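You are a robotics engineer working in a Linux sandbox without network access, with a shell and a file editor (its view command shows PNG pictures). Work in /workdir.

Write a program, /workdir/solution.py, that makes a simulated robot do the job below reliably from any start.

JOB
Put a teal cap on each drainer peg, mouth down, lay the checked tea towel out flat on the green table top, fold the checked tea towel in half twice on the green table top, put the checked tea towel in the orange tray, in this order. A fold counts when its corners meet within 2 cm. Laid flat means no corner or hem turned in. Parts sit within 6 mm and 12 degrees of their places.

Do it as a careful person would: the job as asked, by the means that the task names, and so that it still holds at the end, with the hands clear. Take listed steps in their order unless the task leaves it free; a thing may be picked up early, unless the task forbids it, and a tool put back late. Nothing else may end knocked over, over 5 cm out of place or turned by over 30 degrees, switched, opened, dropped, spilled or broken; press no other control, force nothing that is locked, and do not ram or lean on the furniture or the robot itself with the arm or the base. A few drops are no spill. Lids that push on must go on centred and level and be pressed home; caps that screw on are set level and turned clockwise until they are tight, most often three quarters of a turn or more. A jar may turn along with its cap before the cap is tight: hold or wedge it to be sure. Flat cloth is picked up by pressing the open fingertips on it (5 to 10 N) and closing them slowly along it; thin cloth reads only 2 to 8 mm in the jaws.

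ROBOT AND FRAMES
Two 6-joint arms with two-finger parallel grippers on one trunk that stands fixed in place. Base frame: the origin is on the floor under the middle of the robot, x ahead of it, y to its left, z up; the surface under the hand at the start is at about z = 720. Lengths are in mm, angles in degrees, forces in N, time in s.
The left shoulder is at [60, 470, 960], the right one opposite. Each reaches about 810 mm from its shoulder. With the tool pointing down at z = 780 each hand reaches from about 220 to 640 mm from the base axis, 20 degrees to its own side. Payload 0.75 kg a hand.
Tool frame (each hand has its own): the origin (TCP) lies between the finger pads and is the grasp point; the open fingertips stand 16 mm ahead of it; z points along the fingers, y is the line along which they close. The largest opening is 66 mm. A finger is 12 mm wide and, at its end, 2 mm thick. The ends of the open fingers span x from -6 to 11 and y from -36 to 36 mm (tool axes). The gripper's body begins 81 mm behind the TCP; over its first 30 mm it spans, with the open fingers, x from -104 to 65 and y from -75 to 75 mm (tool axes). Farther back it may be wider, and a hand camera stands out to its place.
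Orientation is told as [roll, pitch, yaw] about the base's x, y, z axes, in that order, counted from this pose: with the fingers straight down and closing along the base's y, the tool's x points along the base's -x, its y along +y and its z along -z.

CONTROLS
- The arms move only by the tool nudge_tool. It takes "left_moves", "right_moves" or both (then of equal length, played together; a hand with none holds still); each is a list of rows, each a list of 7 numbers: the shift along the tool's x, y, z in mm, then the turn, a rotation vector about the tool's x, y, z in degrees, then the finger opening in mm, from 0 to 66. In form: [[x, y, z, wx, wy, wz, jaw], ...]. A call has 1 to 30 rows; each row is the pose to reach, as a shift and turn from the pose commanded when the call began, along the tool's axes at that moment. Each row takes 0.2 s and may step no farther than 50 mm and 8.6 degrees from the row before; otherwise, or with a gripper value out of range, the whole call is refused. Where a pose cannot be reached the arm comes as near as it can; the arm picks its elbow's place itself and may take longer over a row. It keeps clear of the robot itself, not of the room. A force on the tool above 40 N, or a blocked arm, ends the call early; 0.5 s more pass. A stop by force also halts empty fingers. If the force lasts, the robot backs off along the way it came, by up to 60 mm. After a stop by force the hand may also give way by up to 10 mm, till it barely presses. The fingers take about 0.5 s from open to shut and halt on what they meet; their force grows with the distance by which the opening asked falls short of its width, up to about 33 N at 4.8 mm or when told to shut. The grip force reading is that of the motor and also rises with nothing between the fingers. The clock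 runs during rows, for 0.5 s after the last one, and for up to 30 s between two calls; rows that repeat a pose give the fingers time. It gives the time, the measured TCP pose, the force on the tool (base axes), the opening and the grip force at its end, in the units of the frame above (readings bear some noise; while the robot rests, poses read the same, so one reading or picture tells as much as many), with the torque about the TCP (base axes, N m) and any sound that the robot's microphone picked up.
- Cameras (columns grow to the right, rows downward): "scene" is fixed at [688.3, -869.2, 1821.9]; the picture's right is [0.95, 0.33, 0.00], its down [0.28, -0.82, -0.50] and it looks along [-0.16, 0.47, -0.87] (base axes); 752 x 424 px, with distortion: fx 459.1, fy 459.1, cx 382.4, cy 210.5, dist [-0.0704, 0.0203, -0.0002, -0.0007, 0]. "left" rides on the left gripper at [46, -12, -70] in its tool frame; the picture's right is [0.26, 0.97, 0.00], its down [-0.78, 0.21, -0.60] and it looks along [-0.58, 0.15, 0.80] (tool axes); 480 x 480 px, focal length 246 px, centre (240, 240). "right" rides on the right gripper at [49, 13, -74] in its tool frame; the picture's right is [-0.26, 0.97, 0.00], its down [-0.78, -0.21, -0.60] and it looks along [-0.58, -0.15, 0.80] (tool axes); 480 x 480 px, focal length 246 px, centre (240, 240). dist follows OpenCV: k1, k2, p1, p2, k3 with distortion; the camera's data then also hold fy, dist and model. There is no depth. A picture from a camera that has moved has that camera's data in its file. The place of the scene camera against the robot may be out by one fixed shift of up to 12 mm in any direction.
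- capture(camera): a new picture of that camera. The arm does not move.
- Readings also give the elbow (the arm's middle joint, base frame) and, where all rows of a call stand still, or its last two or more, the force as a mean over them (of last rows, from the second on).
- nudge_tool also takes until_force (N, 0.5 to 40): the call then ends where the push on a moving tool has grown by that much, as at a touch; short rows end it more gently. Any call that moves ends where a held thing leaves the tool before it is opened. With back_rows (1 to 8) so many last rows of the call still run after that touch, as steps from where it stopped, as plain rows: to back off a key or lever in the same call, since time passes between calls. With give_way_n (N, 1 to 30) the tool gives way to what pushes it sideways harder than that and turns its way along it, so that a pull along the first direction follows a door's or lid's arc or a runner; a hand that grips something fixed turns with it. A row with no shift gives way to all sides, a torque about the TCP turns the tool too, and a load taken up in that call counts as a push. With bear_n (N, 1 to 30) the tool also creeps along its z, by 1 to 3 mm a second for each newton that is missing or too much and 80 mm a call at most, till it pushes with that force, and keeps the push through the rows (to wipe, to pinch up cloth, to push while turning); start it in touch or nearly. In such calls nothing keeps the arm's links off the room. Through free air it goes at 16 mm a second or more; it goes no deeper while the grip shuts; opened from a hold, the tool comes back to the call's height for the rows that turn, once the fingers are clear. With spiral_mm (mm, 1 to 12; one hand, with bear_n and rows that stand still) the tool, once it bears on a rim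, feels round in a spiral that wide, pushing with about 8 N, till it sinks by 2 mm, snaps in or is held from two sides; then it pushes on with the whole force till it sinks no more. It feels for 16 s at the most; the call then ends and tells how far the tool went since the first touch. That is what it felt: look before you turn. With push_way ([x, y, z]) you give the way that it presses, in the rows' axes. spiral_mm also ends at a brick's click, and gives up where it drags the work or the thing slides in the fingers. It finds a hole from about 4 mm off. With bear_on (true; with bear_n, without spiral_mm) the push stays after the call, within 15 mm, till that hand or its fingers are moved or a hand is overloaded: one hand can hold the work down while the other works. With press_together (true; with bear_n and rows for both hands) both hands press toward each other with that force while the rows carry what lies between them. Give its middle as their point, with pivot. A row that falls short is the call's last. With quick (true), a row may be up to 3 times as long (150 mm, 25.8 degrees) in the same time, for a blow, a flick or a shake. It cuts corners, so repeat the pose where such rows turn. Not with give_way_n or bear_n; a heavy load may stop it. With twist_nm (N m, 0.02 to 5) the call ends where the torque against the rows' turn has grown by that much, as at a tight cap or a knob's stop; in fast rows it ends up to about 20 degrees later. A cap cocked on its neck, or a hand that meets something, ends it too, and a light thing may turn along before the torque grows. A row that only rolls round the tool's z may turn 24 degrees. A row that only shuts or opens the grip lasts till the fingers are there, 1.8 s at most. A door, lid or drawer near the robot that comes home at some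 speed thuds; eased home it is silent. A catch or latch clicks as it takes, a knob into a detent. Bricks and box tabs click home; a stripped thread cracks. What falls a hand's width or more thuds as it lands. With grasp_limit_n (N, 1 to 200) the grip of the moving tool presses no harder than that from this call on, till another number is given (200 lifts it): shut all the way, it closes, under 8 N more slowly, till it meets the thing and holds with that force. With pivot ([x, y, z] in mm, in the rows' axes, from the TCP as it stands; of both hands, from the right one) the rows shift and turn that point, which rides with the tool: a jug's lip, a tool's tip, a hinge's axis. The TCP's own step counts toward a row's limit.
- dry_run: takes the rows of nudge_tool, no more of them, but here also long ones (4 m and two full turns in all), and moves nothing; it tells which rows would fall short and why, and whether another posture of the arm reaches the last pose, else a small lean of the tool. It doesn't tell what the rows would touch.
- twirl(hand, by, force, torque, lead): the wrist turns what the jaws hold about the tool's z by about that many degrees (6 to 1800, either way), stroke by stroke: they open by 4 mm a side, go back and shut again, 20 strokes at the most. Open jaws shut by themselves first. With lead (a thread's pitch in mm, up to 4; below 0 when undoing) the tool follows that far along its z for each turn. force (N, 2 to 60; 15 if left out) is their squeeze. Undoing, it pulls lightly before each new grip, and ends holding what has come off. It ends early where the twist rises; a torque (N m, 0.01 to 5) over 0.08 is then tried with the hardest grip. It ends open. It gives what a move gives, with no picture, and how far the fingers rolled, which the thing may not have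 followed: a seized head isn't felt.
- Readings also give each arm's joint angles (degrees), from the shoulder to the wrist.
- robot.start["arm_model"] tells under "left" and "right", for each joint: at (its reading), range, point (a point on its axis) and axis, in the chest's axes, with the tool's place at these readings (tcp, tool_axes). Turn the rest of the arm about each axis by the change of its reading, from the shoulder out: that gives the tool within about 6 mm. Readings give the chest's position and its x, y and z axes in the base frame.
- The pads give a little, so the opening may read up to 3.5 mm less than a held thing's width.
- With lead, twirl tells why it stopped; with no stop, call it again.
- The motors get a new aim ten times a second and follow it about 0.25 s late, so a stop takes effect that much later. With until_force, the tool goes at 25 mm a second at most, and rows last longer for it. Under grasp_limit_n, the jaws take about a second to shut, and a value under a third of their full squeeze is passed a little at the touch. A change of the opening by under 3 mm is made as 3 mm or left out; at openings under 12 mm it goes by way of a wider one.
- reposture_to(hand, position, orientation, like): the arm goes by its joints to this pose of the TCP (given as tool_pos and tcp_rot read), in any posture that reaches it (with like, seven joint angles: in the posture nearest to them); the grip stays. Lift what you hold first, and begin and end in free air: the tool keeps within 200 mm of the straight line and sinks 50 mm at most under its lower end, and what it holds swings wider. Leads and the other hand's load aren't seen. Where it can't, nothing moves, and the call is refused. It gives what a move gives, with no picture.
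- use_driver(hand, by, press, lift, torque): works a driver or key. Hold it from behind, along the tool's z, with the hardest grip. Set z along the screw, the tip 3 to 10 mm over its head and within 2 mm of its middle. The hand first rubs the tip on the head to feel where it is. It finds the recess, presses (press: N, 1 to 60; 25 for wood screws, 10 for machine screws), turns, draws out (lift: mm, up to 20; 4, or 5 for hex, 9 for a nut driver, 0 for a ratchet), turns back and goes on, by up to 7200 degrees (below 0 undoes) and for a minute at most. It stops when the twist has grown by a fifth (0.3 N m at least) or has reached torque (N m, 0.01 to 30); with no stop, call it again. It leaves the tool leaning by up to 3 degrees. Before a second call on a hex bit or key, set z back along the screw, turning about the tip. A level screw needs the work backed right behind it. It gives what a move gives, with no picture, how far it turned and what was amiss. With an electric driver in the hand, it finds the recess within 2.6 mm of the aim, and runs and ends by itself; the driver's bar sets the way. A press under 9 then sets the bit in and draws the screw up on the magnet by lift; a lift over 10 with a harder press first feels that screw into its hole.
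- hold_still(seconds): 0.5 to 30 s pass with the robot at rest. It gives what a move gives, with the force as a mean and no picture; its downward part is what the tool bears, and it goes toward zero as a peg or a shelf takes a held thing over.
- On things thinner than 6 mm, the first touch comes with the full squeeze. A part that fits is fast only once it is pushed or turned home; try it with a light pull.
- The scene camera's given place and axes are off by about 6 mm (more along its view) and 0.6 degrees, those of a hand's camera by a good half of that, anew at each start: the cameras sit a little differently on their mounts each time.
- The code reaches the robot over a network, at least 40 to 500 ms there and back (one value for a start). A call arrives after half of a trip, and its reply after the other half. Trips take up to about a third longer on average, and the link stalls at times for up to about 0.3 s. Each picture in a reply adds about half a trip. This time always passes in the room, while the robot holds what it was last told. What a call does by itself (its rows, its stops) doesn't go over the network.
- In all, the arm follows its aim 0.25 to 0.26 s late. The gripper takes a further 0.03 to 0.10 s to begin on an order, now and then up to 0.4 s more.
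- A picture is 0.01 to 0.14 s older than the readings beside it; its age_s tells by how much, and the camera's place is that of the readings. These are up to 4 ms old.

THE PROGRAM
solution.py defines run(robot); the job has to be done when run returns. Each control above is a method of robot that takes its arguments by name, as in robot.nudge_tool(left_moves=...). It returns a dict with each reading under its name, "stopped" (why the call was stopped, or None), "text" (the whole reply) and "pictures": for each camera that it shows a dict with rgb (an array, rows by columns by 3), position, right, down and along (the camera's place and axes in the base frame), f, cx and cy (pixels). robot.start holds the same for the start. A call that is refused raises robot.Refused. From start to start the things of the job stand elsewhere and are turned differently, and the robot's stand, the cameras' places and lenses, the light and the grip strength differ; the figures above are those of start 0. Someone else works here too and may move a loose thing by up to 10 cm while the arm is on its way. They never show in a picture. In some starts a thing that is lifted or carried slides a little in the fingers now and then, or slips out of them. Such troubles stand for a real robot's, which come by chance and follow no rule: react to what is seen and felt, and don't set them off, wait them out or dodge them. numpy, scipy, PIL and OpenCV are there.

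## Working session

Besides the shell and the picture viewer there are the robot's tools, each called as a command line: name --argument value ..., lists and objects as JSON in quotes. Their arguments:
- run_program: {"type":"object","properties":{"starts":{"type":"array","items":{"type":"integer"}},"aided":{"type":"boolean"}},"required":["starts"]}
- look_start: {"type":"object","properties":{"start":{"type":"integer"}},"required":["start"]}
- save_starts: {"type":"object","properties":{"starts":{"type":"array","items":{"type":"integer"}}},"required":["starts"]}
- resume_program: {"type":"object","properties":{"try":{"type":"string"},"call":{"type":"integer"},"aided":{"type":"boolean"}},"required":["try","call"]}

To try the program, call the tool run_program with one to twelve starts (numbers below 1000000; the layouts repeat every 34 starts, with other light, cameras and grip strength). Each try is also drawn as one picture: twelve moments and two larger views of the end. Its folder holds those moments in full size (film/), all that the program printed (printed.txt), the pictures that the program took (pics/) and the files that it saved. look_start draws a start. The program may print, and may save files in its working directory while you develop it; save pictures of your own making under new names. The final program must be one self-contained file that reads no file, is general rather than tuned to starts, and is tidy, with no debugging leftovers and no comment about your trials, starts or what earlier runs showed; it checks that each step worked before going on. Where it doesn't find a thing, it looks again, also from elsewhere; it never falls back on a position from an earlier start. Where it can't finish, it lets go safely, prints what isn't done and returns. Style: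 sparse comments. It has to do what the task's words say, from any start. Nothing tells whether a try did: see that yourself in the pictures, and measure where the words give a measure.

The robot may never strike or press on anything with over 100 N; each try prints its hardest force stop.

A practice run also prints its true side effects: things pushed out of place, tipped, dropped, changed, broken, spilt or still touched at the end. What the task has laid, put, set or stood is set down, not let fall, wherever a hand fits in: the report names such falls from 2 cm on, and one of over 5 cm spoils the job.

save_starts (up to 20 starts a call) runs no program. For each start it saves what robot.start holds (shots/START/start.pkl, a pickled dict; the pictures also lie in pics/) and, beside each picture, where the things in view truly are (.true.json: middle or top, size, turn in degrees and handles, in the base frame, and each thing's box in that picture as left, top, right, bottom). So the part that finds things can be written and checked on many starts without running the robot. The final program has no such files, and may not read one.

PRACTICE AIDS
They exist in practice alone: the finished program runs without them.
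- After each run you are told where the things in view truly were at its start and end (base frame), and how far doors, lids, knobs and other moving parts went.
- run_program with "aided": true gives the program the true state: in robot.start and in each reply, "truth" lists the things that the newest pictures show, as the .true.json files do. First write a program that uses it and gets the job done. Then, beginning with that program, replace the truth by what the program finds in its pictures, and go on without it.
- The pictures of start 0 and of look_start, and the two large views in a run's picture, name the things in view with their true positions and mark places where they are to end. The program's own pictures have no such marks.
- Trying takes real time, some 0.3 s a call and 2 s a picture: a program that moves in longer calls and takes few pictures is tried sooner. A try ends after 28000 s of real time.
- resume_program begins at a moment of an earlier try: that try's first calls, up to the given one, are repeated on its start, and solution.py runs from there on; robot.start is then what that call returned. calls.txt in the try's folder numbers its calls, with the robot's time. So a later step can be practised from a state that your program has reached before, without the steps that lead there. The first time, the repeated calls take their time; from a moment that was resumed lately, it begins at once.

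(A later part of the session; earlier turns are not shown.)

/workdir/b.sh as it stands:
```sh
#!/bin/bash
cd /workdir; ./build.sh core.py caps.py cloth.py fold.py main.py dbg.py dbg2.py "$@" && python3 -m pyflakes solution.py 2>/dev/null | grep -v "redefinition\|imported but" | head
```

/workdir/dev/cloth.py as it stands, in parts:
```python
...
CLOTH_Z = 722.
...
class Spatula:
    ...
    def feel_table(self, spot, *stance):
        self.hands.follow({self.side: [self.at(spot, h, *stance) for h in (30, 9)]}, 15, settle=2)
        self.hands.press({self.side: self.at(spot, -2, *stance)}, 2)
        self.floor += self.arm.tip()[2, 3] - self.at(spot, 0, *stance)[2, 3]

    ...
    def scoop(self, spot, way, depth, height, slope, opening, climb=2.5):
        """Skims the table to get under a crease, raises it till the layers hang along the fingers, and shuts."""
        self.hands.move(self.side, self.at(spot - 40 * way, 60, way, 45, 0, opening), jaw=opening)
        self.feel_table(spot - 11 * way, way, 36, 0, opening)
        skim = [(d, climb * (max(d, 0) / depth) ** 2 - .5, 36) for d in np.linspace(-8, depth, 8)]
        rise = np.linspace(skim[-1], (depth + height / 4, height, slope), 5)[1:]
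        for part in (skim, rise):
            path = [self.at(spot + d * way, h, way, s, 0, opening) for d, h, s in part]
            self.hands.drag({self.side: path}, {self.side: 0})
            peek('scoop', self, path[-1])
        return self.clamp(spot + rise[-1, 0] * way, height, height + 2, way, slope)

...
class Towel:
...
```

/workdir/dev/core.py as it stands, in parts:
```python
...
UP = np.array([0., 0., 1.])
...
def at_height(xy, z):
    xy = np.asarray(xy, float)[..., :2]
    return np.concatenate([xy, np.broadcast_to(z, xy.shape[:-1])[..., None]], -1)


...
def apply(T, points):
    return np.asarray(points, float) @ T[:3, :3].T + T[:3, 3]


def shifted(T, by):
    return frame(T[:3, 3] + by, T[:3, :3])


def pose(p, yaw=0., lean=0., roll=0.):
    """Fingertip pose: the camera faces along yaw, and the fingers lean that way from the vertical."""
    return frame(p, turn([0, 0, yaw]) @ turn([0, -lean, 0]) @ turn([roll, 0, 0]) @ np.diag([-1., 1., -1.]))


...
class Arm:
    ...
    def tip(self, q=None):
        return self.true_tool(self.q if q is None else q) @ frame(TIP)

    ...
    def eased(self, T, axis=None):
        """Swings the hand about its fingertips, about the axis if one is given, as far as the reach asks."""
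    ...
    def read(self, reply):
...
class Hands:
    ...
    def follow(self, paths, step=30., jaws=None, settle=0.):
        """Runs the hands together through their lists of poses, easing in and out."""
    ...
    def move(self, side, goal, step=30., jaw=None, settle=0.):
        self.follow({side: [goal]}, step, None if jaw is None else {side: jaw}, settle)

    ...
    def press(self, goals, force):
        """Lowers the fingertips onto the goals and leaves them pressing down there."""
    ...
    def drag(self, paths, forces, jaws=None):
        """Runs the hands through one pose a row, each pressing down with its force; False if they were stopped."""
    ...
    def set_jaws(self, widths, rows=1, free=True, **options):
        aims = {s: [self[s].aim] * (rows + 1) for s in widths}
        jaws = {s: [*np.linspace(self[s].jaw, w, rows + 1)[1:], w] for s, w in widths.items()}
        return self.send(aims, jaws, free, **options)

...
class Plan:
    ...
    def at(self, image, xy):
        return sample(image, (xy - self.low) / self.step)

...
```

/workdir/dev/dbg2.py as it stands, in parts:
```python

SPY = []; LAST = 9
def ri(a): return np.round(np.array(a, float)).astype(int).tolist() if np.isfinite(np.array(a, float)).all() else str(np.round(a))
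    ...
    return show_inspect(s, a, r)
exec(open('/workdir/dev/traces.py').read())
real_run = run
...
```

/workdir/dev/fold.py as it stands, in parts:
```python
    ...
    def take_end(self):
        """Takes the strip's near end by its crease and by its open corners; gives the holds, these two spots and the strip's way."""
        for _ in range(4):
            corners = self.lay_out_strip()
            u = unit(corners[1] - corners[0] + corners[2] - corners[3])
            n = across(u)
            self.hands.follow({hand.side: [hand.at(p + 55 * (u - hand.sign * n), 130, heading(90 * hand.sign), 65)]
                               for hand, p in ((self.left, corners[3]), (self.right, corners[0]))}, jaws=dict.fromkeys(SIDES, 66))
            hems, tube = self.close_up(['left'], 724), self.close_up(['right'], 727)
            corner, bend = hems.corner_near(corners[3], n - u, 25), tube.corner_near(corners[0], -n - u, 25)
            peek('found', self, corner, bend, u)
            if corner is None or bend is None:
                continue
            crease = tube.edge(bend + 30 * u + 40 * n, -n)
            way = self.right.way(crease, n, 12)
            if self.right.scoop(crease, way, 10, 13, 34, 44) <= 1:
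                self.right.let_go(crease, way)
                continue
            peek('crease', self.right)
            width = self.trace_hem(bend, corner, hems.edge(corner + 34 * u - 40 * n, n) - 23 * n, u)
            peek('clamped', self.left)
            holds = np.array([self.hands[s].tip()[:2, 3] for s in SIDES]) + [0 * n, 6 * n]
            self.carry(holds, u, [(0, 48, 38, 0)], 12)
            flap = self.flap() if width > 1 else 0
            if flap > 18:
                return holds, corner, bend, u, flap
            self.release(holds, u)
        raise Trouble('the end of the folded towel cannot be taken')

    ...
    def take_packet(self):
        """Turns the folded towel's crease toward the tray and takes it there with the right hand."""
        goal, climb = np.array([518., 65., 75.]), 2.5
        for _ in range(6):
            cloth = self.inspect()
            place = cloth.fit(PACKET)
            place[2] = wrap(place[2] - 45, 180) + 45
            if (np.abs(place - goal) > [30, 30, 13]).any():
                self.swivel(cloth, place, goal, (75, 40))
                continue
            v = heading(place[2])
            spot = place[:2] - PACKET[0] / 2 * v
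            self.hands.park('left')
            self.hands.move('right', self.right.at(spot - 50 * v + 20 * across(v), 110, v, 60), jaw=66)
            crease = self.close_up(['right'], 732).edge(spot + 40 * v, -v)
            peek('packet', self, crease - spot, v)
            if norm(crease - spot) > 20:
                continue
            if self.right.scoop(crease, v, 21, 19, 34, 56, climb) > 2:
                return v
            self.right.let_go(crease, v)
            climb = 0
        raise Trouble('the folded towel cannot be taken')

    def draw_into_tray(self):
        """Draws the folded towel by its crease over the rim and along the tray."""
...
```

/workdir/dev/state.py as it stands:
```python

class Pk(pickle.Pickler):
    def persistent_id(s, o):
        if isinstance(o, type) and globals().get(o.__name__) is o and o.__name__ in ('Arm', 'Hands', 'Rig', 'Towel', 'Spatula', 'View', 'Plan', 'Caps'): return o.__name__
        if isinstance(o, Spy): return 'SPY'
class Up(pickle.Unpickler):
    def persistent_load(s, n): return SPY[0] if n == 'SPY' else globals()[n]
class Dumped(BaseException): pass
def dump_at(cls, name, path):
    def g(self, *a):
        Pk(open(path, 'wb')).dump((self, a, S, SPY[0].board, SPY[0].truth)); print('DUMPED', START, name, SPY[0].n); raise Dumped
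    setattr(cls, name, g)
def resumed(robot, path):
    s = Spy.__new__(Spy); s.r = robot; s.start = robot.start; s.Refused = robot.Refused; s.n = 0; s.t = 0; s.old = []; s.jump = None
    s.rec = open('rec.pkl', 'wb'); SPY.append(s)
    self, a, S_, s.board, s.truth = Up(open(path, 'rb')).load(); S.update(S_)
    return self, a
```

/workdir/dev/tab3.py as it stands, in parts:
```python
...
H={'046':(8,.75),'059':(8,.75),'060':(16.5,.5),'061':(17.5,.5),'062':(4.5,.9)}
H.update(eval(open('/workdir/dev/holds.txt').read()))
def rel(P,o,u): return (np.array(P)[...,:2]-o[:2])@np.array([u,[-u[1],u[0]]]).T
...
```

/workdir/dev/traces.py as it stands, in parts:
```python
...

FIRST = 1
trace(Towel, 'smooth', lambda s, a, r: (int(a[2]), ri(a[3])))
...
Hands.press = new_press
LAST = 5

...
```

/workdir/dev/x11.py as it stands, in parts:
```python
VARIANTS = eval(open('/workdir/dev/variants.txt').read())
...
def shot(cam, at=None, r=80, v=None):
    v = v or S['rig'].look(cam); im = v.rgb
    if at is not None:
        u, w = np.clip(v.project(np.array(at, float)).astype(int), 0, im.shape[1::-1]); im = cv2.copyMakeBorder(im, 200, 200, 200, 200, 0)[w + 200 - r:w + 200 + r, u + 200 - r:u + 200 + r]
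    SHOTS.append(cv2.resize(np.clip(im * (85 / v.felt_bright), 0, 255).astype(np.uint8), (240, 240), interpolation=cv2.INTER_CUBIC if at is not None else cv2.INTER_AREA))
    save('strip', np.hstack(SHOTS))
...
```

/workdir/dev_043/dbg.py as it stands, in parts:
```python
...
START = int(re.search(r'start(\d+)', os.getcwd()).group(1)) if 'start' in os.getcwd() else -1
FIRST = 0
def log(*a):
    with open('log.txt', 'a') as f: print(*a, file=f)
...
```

```bash
cd /workdir && cat > dev/x14.py <<'E'

V = dict(w=56, s=36, d=21, h=19, r1=0, r2=0, cs=34, pin=0, climb=2.5, h2=2); V.update(VARIANTS.get('all', {})); V.update(VARIANTS.get(START, {}))
def take_packet(self):
    hand, (spot, way) = self.right, S['args'][:2]
    w, depth = V['w'], V['d']
    if V['pin']:
        pin = {'left': self.left.arm.eased(pose(at_height(spot + V['pin'] * way, CLOTH_Z + 4), 0, 0, -20))}
        self.hands.follow({'left': [shifted(pin['left'], h * UP) for h in (90, 15)]}, jaws={'left': 0})
        self.hands.press(pin, 4)
    self.hands.move('right', hand.at(spot - 40 * way, 60, way, 45, 0, w), jaw=w)
    hand.feel_table(spot - 11 * way, way, V['s'], 0, w)
    skim = [(d, V['climb'] * (max(d, 0) / depth) ** 2 - .5, V['s']) for d in np.linspace(-8, depth, 8)]
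    rise = np.linspace(skim[-1], (depth + V['h'] / 4 - V['r1'], V['h'], V['cs']), 5)[1:]
    def where():
        T = hand.arm.tip(); p = apply(T, [0, hand.arm.width / 2 * -np.sign(T[2, 1]), 0]); return ri([(p[:2] - spot) @ way, p[2] - hand.floor, np.degrees(np.arcsin(-T[2, 2]))])
    W = []
    for part in (skim, rise):
        self.hands.drag({'right': [hand.at(spot + d * way, h, way, s, 0, w) for d, h, s in part]}, {'right': 0})
        W.append(where()); shot('right')
    jaws = np.linspace(w, 0, 7)[1:]; t = np.linspace(0, 1, 7)[1:]
    self.hands.drag({'right': [hand.at(spot + (rise[-1, 0] - V['r2'] * k) * way, V['h'] + V['h2'] * k, way, V['cs'], 0, j) for k, j in zip(t, jaws)]}, {'right': 0}, {'right': jaws})
    self.hands.set_jaws({'right': 0}, free=False, grasp_limit_n=200); hand.arm.jaw = 0
    W.append(where()); log('  where', W)
    if V['pin']: self.hands.rise(['left'], 90)
    return way
Towel.take_packet = take_packet
old_peek = peek
def peek(tag, who, *a):
    old_peek(tag, who, *a)
    if tag == 'in': raise Dumped
@guarded
def run(robot):
    self, S['args'] = resumed(robot, '/workdir/dev/states/%d_scoop.pkl' % START)
    try: self.draw_into_tray()
    except Dumped: pass
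    print(VARIANTS.get('all'), VARIANTS.get(START), [l.strip().replace(', ', ',') for l in open('log.txt') if l.startswith(('  where', '  taken', '  rim', '  in'))])
E
echo "{259:{}, 250:dict(r1=10), 258:dict(w=66,s=28,cs=30), 219:dict(r1=10), 249:dict(r1=10)}" > dev/variants.txt; ./b.sh x11.py state.py x14.py
```

```text
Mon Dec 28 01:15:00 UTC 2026
```

resume_program --try "063_start259" --call 171 --aided true

```text
start 259: the program ran to its end; ended at 331 s after 16 calls; force stops 0; side effects: tea towel is still touched; picture: runs/064_start259/film.png
truly, at the start (base frame, mm): teal bottle cap middle [285.0, -468.0, 734.0], turned -90.0 degrees; teal bottle cap middle [275.0, -409.0, 734.0], turned -40.0 degrees; teal bottle cap middle [285.0, -350.0, 734.0], turned 10.0 degrees; teal bottle cap middle [275.0, -291.0, 734.0], turned 60.0 degrees; teal bottle cap middle [285.0, -232.0, 734.0], turned 110.0 degrees; checked tea towel middle [434.0, 226.0, 721.0], its own corners [[205.0, 49.0, 721.0], [667.0, 82.0, 722.0], [656.0, 398.0, 721.0], [195.0, 364.0, 721.0]], 100% lying open; green table top top [498.0, -150.0, 720.0], turned -90.0 degrees; orange tray top [563.0, -350.0, 724.0], turned 0.0 degrees; cap drainer middle [370.0, -350.0, 746.0], turned 0.0 degrees; draining board middle [328.0, -350.0, 724.0], turned 0.0 degrees; orange tray middle [563.0, -350.0, 735.0], turned 0.0 degrees; folded yellow t-shirt middle [421.0, -638.0, 751.0], turned -89.0 degrees; folded yellow t-shirt middle [419.0, -635.0, 730.0], turned -91.0 degrees
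truly, at the end (base frame, mm): teal bottle cap middle [285.0, -468.0, 734.0], turned -90.0 degrees; teal bottle cap middle [275.0, -409.0, 734.0], turned -40.0 degrees; teal bottle cap middle [285.0, -350.0, 734.0], turned 10.0 degrees; teal bottle cap middle [275.0, -291.0, 734.0], turned 60.0 degrees; teal bottle cap middle [285.0, -232.0, 734.0], turned 110.0 degrees; checked tea towel middle [569.0, -360.0, 730.0], its own corners [[503.0, -235.0, 726.0], [496.0, -257.0, 727.0], [492.0, -252.0, 729.0], [502.0, -248.0, 725.0]], 26% lying open; orange tray top [563.0, -350.0, 724.0], turned 0.0 degrees; orange tray middle [563.0, -350.0, 735.0], turned 0.0 degrees; folded yellow t-shirt middle [421.0, -638.0, 751.0], turned -89.0 degrees; folded yellow t-shirt middle [419.0, -635.0, 730.0], turned -91.0 degrees; cap drainer middle [370.0, -350.0, 746.0], turned 0.0 degrees; draining board middle [328.0, -350.0, 724.0], turned 0.0 degrees; door lever middle [139.0, 772.0, 1021.0], turned to -0.0 degrees (shut 0.0, open 40.0)
truly, parts that move: door lever turns from 0 (shut) to 40 (open) degrees: -0 at the start, -0 to -0 on the way, -0 at the end
None {} ['where [[23,3,36],[26,11,35],[25,17,34]]', 'taken [[-3,1,5],[-17,4,4],[-15,-2,1]] 10.9 [-86,548]', 'rim [[-13,7,4],[-19,6,3],[-14,-1,1]] 10.6 [-71,246]', 'in [[-17,11,9],[-22,7,7],[-13,1,5]] 10.6 [-66,102]']
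```

resume_program --try "063_start258" --call 178 --aided true

```text
start 258: the program ran to its end; ended at 312 s after 19 calls; force stops 0; side effects: tea towel is still touched; picture: runs/065_start258/film.png
truly, at the start (base frame, mm): teal bottle cap middle [285.0, -468.0, 734.0], turned -90.0 degrees; teal bottle cap middle [275.0, -409.0, 734.0], turned -40.0 degrees; teal bottle cap middle [285.0, -350.0, 734.0], turned 10.0 degrees; teal bottle cap middle [275.0, -291.0, 734.0], turned 60.0 degrees; teal bottle cap middle [285.0, -232.0, 734.0], turned 110.0 degrees; checked tea towel middle [430.0, 263.0, 721.0], its own corners [[213.0, 72.0, 721.0], [671.0, 134.0, 722.0], [641.0, 449.0, 721.0], [183.0, 387.0, 718.0]], 100% lying open; green table top top [498.0, -150.0, 720.0], turned -90.0 degrees; orange tray top [563.0, -350.0, 724.0], turned 0.0 degrees; cap drainer middle [370.0, -350.0, 746.0], turned 0.0 degrees; draining board middle [328.0, -350.0, 724.0], turned 0.0 degrees; orange tray middle [563.0, -350.0, 735.0], turned 0.0 degrees; folded yellow t-shirt middle [421.0, -638.0, 751.0], turned -89.0 degrees; folded yellow t-shirt middle [419.0, -635.0, 730.0], turned -91.0 degrees
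truly, at the end (base frame, mm): teal bottle cap middle [285.0, -468.0, 734.0], turned -90.0 degrees; teal bottle cap middle [275.0, -409.0, 734.0], turned -40.0 degrees; teal bottle cap middle [285.0, -350.0, 734.0], turned 10.0 degrees; teal bottle cap middle [275.0, -291.0, 734.0], turned 60.0 degrees; checked tea towel middle [563.0, -355.0, 729.0], its own corners [[492.0, -234.0, 726.0], [493.0, -246.0, 728.0], [486.0, -245.0, 729.0], [491.0, -249.0, 725.0]], 26% lying open; green table top top [498.0, -150.0, 720.0], turned -90.0 degrees; orange tray top [563.0, -350.0, 724.0], turned 0.0 degrees; orange tray middle [563.0, -350.0, 735.0], turned 0.0 degrees; folded yellow t-shirt middle [421.0, -638.0, 751.0], turned -89.0 degrees; folded yellow t-shirt middle [419.0, -635.0, 730.0], turned -91.0 degrees; cap drainer middle [370.0, -350.0, 746.0], turned 0.0 degrees; draining board middle [328.0, -350.0, 724.0], turned 0.0 degrees
None {'w': 66, 's': 28, 'cs': 30} ['where [[23,6,28],[25,12,30],[27,23,31]]', 'taken [[2,-3,3],[-12,-1,4],[-13,-2,1]] 2.7 [-83,541]', 'rim [[-8,4,6],[-12,-1,4],[-13,-1,1]] 2.7 [-68,256]', 'in [[-11,6,9],[-12,-1,8],[-15,1,5]] 2.7 [-70,108]']
```

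```bash
cd /workdir; echo "{'all':dict(w=66,s=28,cs=30)}" > dev/variants.txt; ./b.sh x11.py state.py x14.py
```

```text
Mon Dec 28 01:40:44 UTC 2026
```

resume_program --try "063_start259" --call 171 --aided true

```text
start 259: the program ran to its end; ended at 330 s after 16 calls; force stops 0; side effects: tea towel is still touched; picture: runs/066_start259/film.png
truly, at the start (base frame, mm): teal bottle cap middle [285.0, -468.0, 734.0], turned -90.0 degrees; teal bottle cap middle [275.0, -409.0, 734.0], turned -40.0 degrees; teal bottle cap middle [285.0, -350.0, 734.0], turned 10.0 degrees; teal bottle cap middle [275.0, -291.0, 734.0], turned 60.0 degrees; teal bottle cap middle [285.0, -232.0, 734.0], turned 110.0 degrees; checked tea towel middle [434.0, 226.0, 721.0], its own corners [[205.0, 49.0, 721.0], [667.0, 82.0, 722.0], [656.0, 398.0, 721.0], [195.0, 364.0, 721.0]], 100% lying open; green table top top [498.0, -150.0, 720.0], turned -90.0 degrees; orange tray top [563.0, -350.0, 724.0], turned 0.0 degrees; cap drainer middle [370.0, -350.0, 746.0], turned 0.0 degrees; draining board middle [328.0, -350.0, 724.0], turned 0.0 degrees; orange tray middle [563.0, -350.0, 735.0], turned 0.0 degrees; folded yellow t-shirt middle [421.0, -638.0, 751.0], turned -89.0 degrees; folded yellow t-shirt middle [419.0, -635.0, 730.0], turned -91.0 degrees
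truly, at the end (base frame, mm): teal bottle cap middle [285.0, -468.0, 734.0], turned -90.0 degrees; teal bottle cap middle [275.0, -409.0, 734.0], turned -40.0 degrees; teal bottle cap middle [285.0, -350.0, 734.0], turned 10.0 degrees; teal bottle cap middle [275.0, -291.0, 734.0], turned 60.0 degrees; teal bottle cap middle [285.0, -232.0, 734.0], turned 110.0 degrees; checked tea towel middle [564.0, -353.0, 729.0], its own corners [[489.0, -235.0, 726.0], [486.0, -251.0, 728.0], [482.0, -248.0, 730.0], [490.0, -250.0, 725.0]], 26% lying open; orange tray top [563.0, -350.0, 724.0], turned 0.0 degrees; orange tray middle [563.0, -350.0, 735.0], turned 0.0 degrees; folded yellow t-shirt middle [421.0, -638.0, 751.0], turned -89.0 degrees; folded yellow t-shirt middle [419.0, -635.0, 730.0], turned -91.0 degrees; cap drainer middle [370.0, -350.0, 746.0], turned 0.0 degrees; draining board middle [328.0, -350.0, 724.0], turned 0.0 degrees; door lever middle [139.0, 772.0, 1021.0], turned to -0.0 degrees (shut 0.0, open 40.0)
truly, parts that move: door lever turns from 0 (shut) to 40 (open) degrees: -0 at the start, -0 to -0 on the way, -0 at the end
{'w': 66, 's': 28, 'cs': 30} None ['where [[24,5,28],[26,11,30],[27,22,31]]', 'taken [[-3,1,5],[-17,5,4],[-15,-2,1]] 2.6 [-87,547]', 'rim [[-9,4,6],[-18,5,4],[-15,-2,1]] 2.6 [-78,251]', 'in [[-13,7,10],[-16,3,8],[-15,-1,5]] 2.6 [-78,104]']
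```

```bash
cd /workdir && echo "{'all':dict(r1=10)}" > dev/variants.txt
```

```text
(no output)
```

resume_program --try "063_start259" --call 171 --aided true

```text
start 259: the program ran to its end; ended at 331 s after 17 calls; force stops 0; side effects: tea towel is still touched; picture: runs/067_start259/film.png
truly, at the start (base frame, mm): teal bottle cap middle [285.0, -468.0, 734.0], turned -90.0 degrees; teal bottle cap middle [275.0, -409.0, 734.0], turned -40.0 degrees; teal bottle cap middle [285.0, -350.0, 734.0], turned 10.0 degrees; teal bottle cap middle [275.0, -291.0, 734.0], turned 60.0 degrees; teal bottle cap middle [285.0, -232.0, 734.0], turned 110.0 degrees; checked tea towel middle [434.0, 226.0, 721.0], its own corners [[205.0, 49.0, 721.0], [667.0, 82.0, 722.0], [656.0, 398.0, 721.0], [195.0, 364.0, 721.0]], 100% lying open; green table top top [498.0, -150.0, 720.0], turned -90.0 degrees; orange tray top [563.0, -350.0, 724.0], turned 0.0 degrees; cap drainer middle [370.0, -350.0, 746.0], turned 0.0 degrees; draining board middle [328.0, -350.0, 724.0], turned 0.0 degrees; orange tray middle [563.0, -350.0, 735.0], turned 0.0 degrees; folded yellow t-shirt middle [421.0, -638.0, 751.0], turned -89.0 degrees; folded yellow t-shirt middle [419.0, -635.0, 730.0], turned -91.0 degrees
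truly, at the end (base frame, mm): teal bottle cap middle [285.0, -468.0, 734.0], turned -90.0 degrees; teal bottle cap middle [275.0, -409.0, 734.0], turned -40.0 degrees; teal bottle cap middle [285.0, -350.0, 734.0], turned 10.0 degrees; teal bottle cap middle [275.0, -291.0, 734.0], turned 60.0 degrees; teal bottle cap middle [285.0, -232.0, 734.0], turned 110.0 degrees; checked tea towel middle [560.0, -352.0, 728.0], its own corners [[491.0, -229.0, 725.0], [486.0, -246.0, 728.0], [481.0, -244.0, 730.0], [490.0, -245.0, 725.0]], 26% lying open; orange tray top [563.0, -350.0, 724.0], turned 0.0 degrees; orange tray middle [563.0, -350.0, 735.0], turned 0.0 degrees; folded yellow t-shirt middle [421.0, -638.0, 751.0], turned -89.0 degrees; folded yellow t-shirt middle [419.0, -635.0, 730.0], turned -91.0 degrees; cap drainer middle [370.0, -350.0, 746.0], turned 0.0 degrees; draining board middle [328.0, -350.0, 724.0], turned 0.0 degrees; door lever middle [139.0, 772.0, 1021.0], turned to -0.0 degrees (shut 0.0, open 40.0)
truly, parts that move: door lever turns from 0 (shut) to 40 (open) degrees: -0 at the start, -0 to -0 on the way, -0 at the end
{'r1': 10} None ['where [[22,2,36],[14,10,35],[17,21,34]]', 'taken [[-3,1,5],[-16,5,4],[-14,-1,1]] 2.3 [-86,546]', 'rim [[-10,5,6],[-17,5,4],[-14,-1,1]] 2.3 [-75,255]', 'in [[-15,10,10],[-17,5,8],[-16,1,5]] 2.3 [-77,109]']
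```

```bash
cd /workdir && python3 - <<'E'
p='dev/cloth.py'; s=open(p).read()
s=s.replace("self.feel_table(spot - 11 * way, way, 36, 0, opening)","self.feel_table(spot - 11 * way, way, slope, 0, opening)")
s=s.replace("""        skim = [(d, climb * (max(d, 0) / depth) ** 2 - .5, 36) for d in np.linspace(-8, depth, 8)]
        rise = np.linspace(skim[-1], (depth + height / 4, height, slope), 5)[1:]
        for part in (skim, rise):
            path = [self.at(spot + d * way, h, way, s, 0, opening) for d, h, s in part]
""","""        skim = [(d, climb * (max(d, 0) / depth) ** 2 - .5) for d in np.linspace(-8, depth, 8)]
        rise = np.linspace(skim[-1], (depth + 3, height), 5)[1:]
        for part in (skim, rise):
            path = [self.at(spot + d * way, h, way, slope, 0, opening) for d, h in part]
""")
open(p,'w').write(s)
p='dev/fold.py'; s=open(p).read()
s=s.replace("self.right.scoop(crease, way, 10, 13, 34, 44)","self.right.scoop(crease, way, 10, 13, 35, 44)")
s=s.replace("self.right.scoop(crease, v, 21, 19, 34, 56, climb)","self.right.scoop(crease, v, 20, 19, 28, 66, climb)")
s=s.replace("goal, climb = np.array([518., 65., 75.]), 2.5","goal, climb = np.array([518., 90., 75.]), 2.5")
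s=s.replace("(np.abs(place - goal) > [30, 30, 13])","(np.abs(place - goal) > [30, 25, 13])")
open(p,'w').write(s)
p='dev/traces.py'; s=open(p).read()
s=s.replace("FIRST = 1","FIRST = 0").replace("LAST = 5","LAST = 9")
open(p,'w').write(s)
open('dev/holds.txt','w').write("{'063':(6.3,.8),'068':(6.3,.8)}")
E
echo "{}" > dev/variants.txt; ./b.sh x11.py; OMP_NUM_THREADS=1 python3 dev/fake2.py 040_start1 8 2>&1 | tail -5
```

```text
fast joint right [ 53.  26. 113.  77.  17.  -7.] [ 54.  28. 115. 109.  16. -35.]
t 103.59999999999997
t 159.19999999999993
left [ 10.  -9.  50.   1.  23. -66.] [ 54.  63. 133. 158.  90. 159.]
right [ -15.   13.   47.  -10.   16. -107.] [ 58.  66. 118. 156.  92. 142.]
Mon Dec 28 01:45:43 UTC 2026
```

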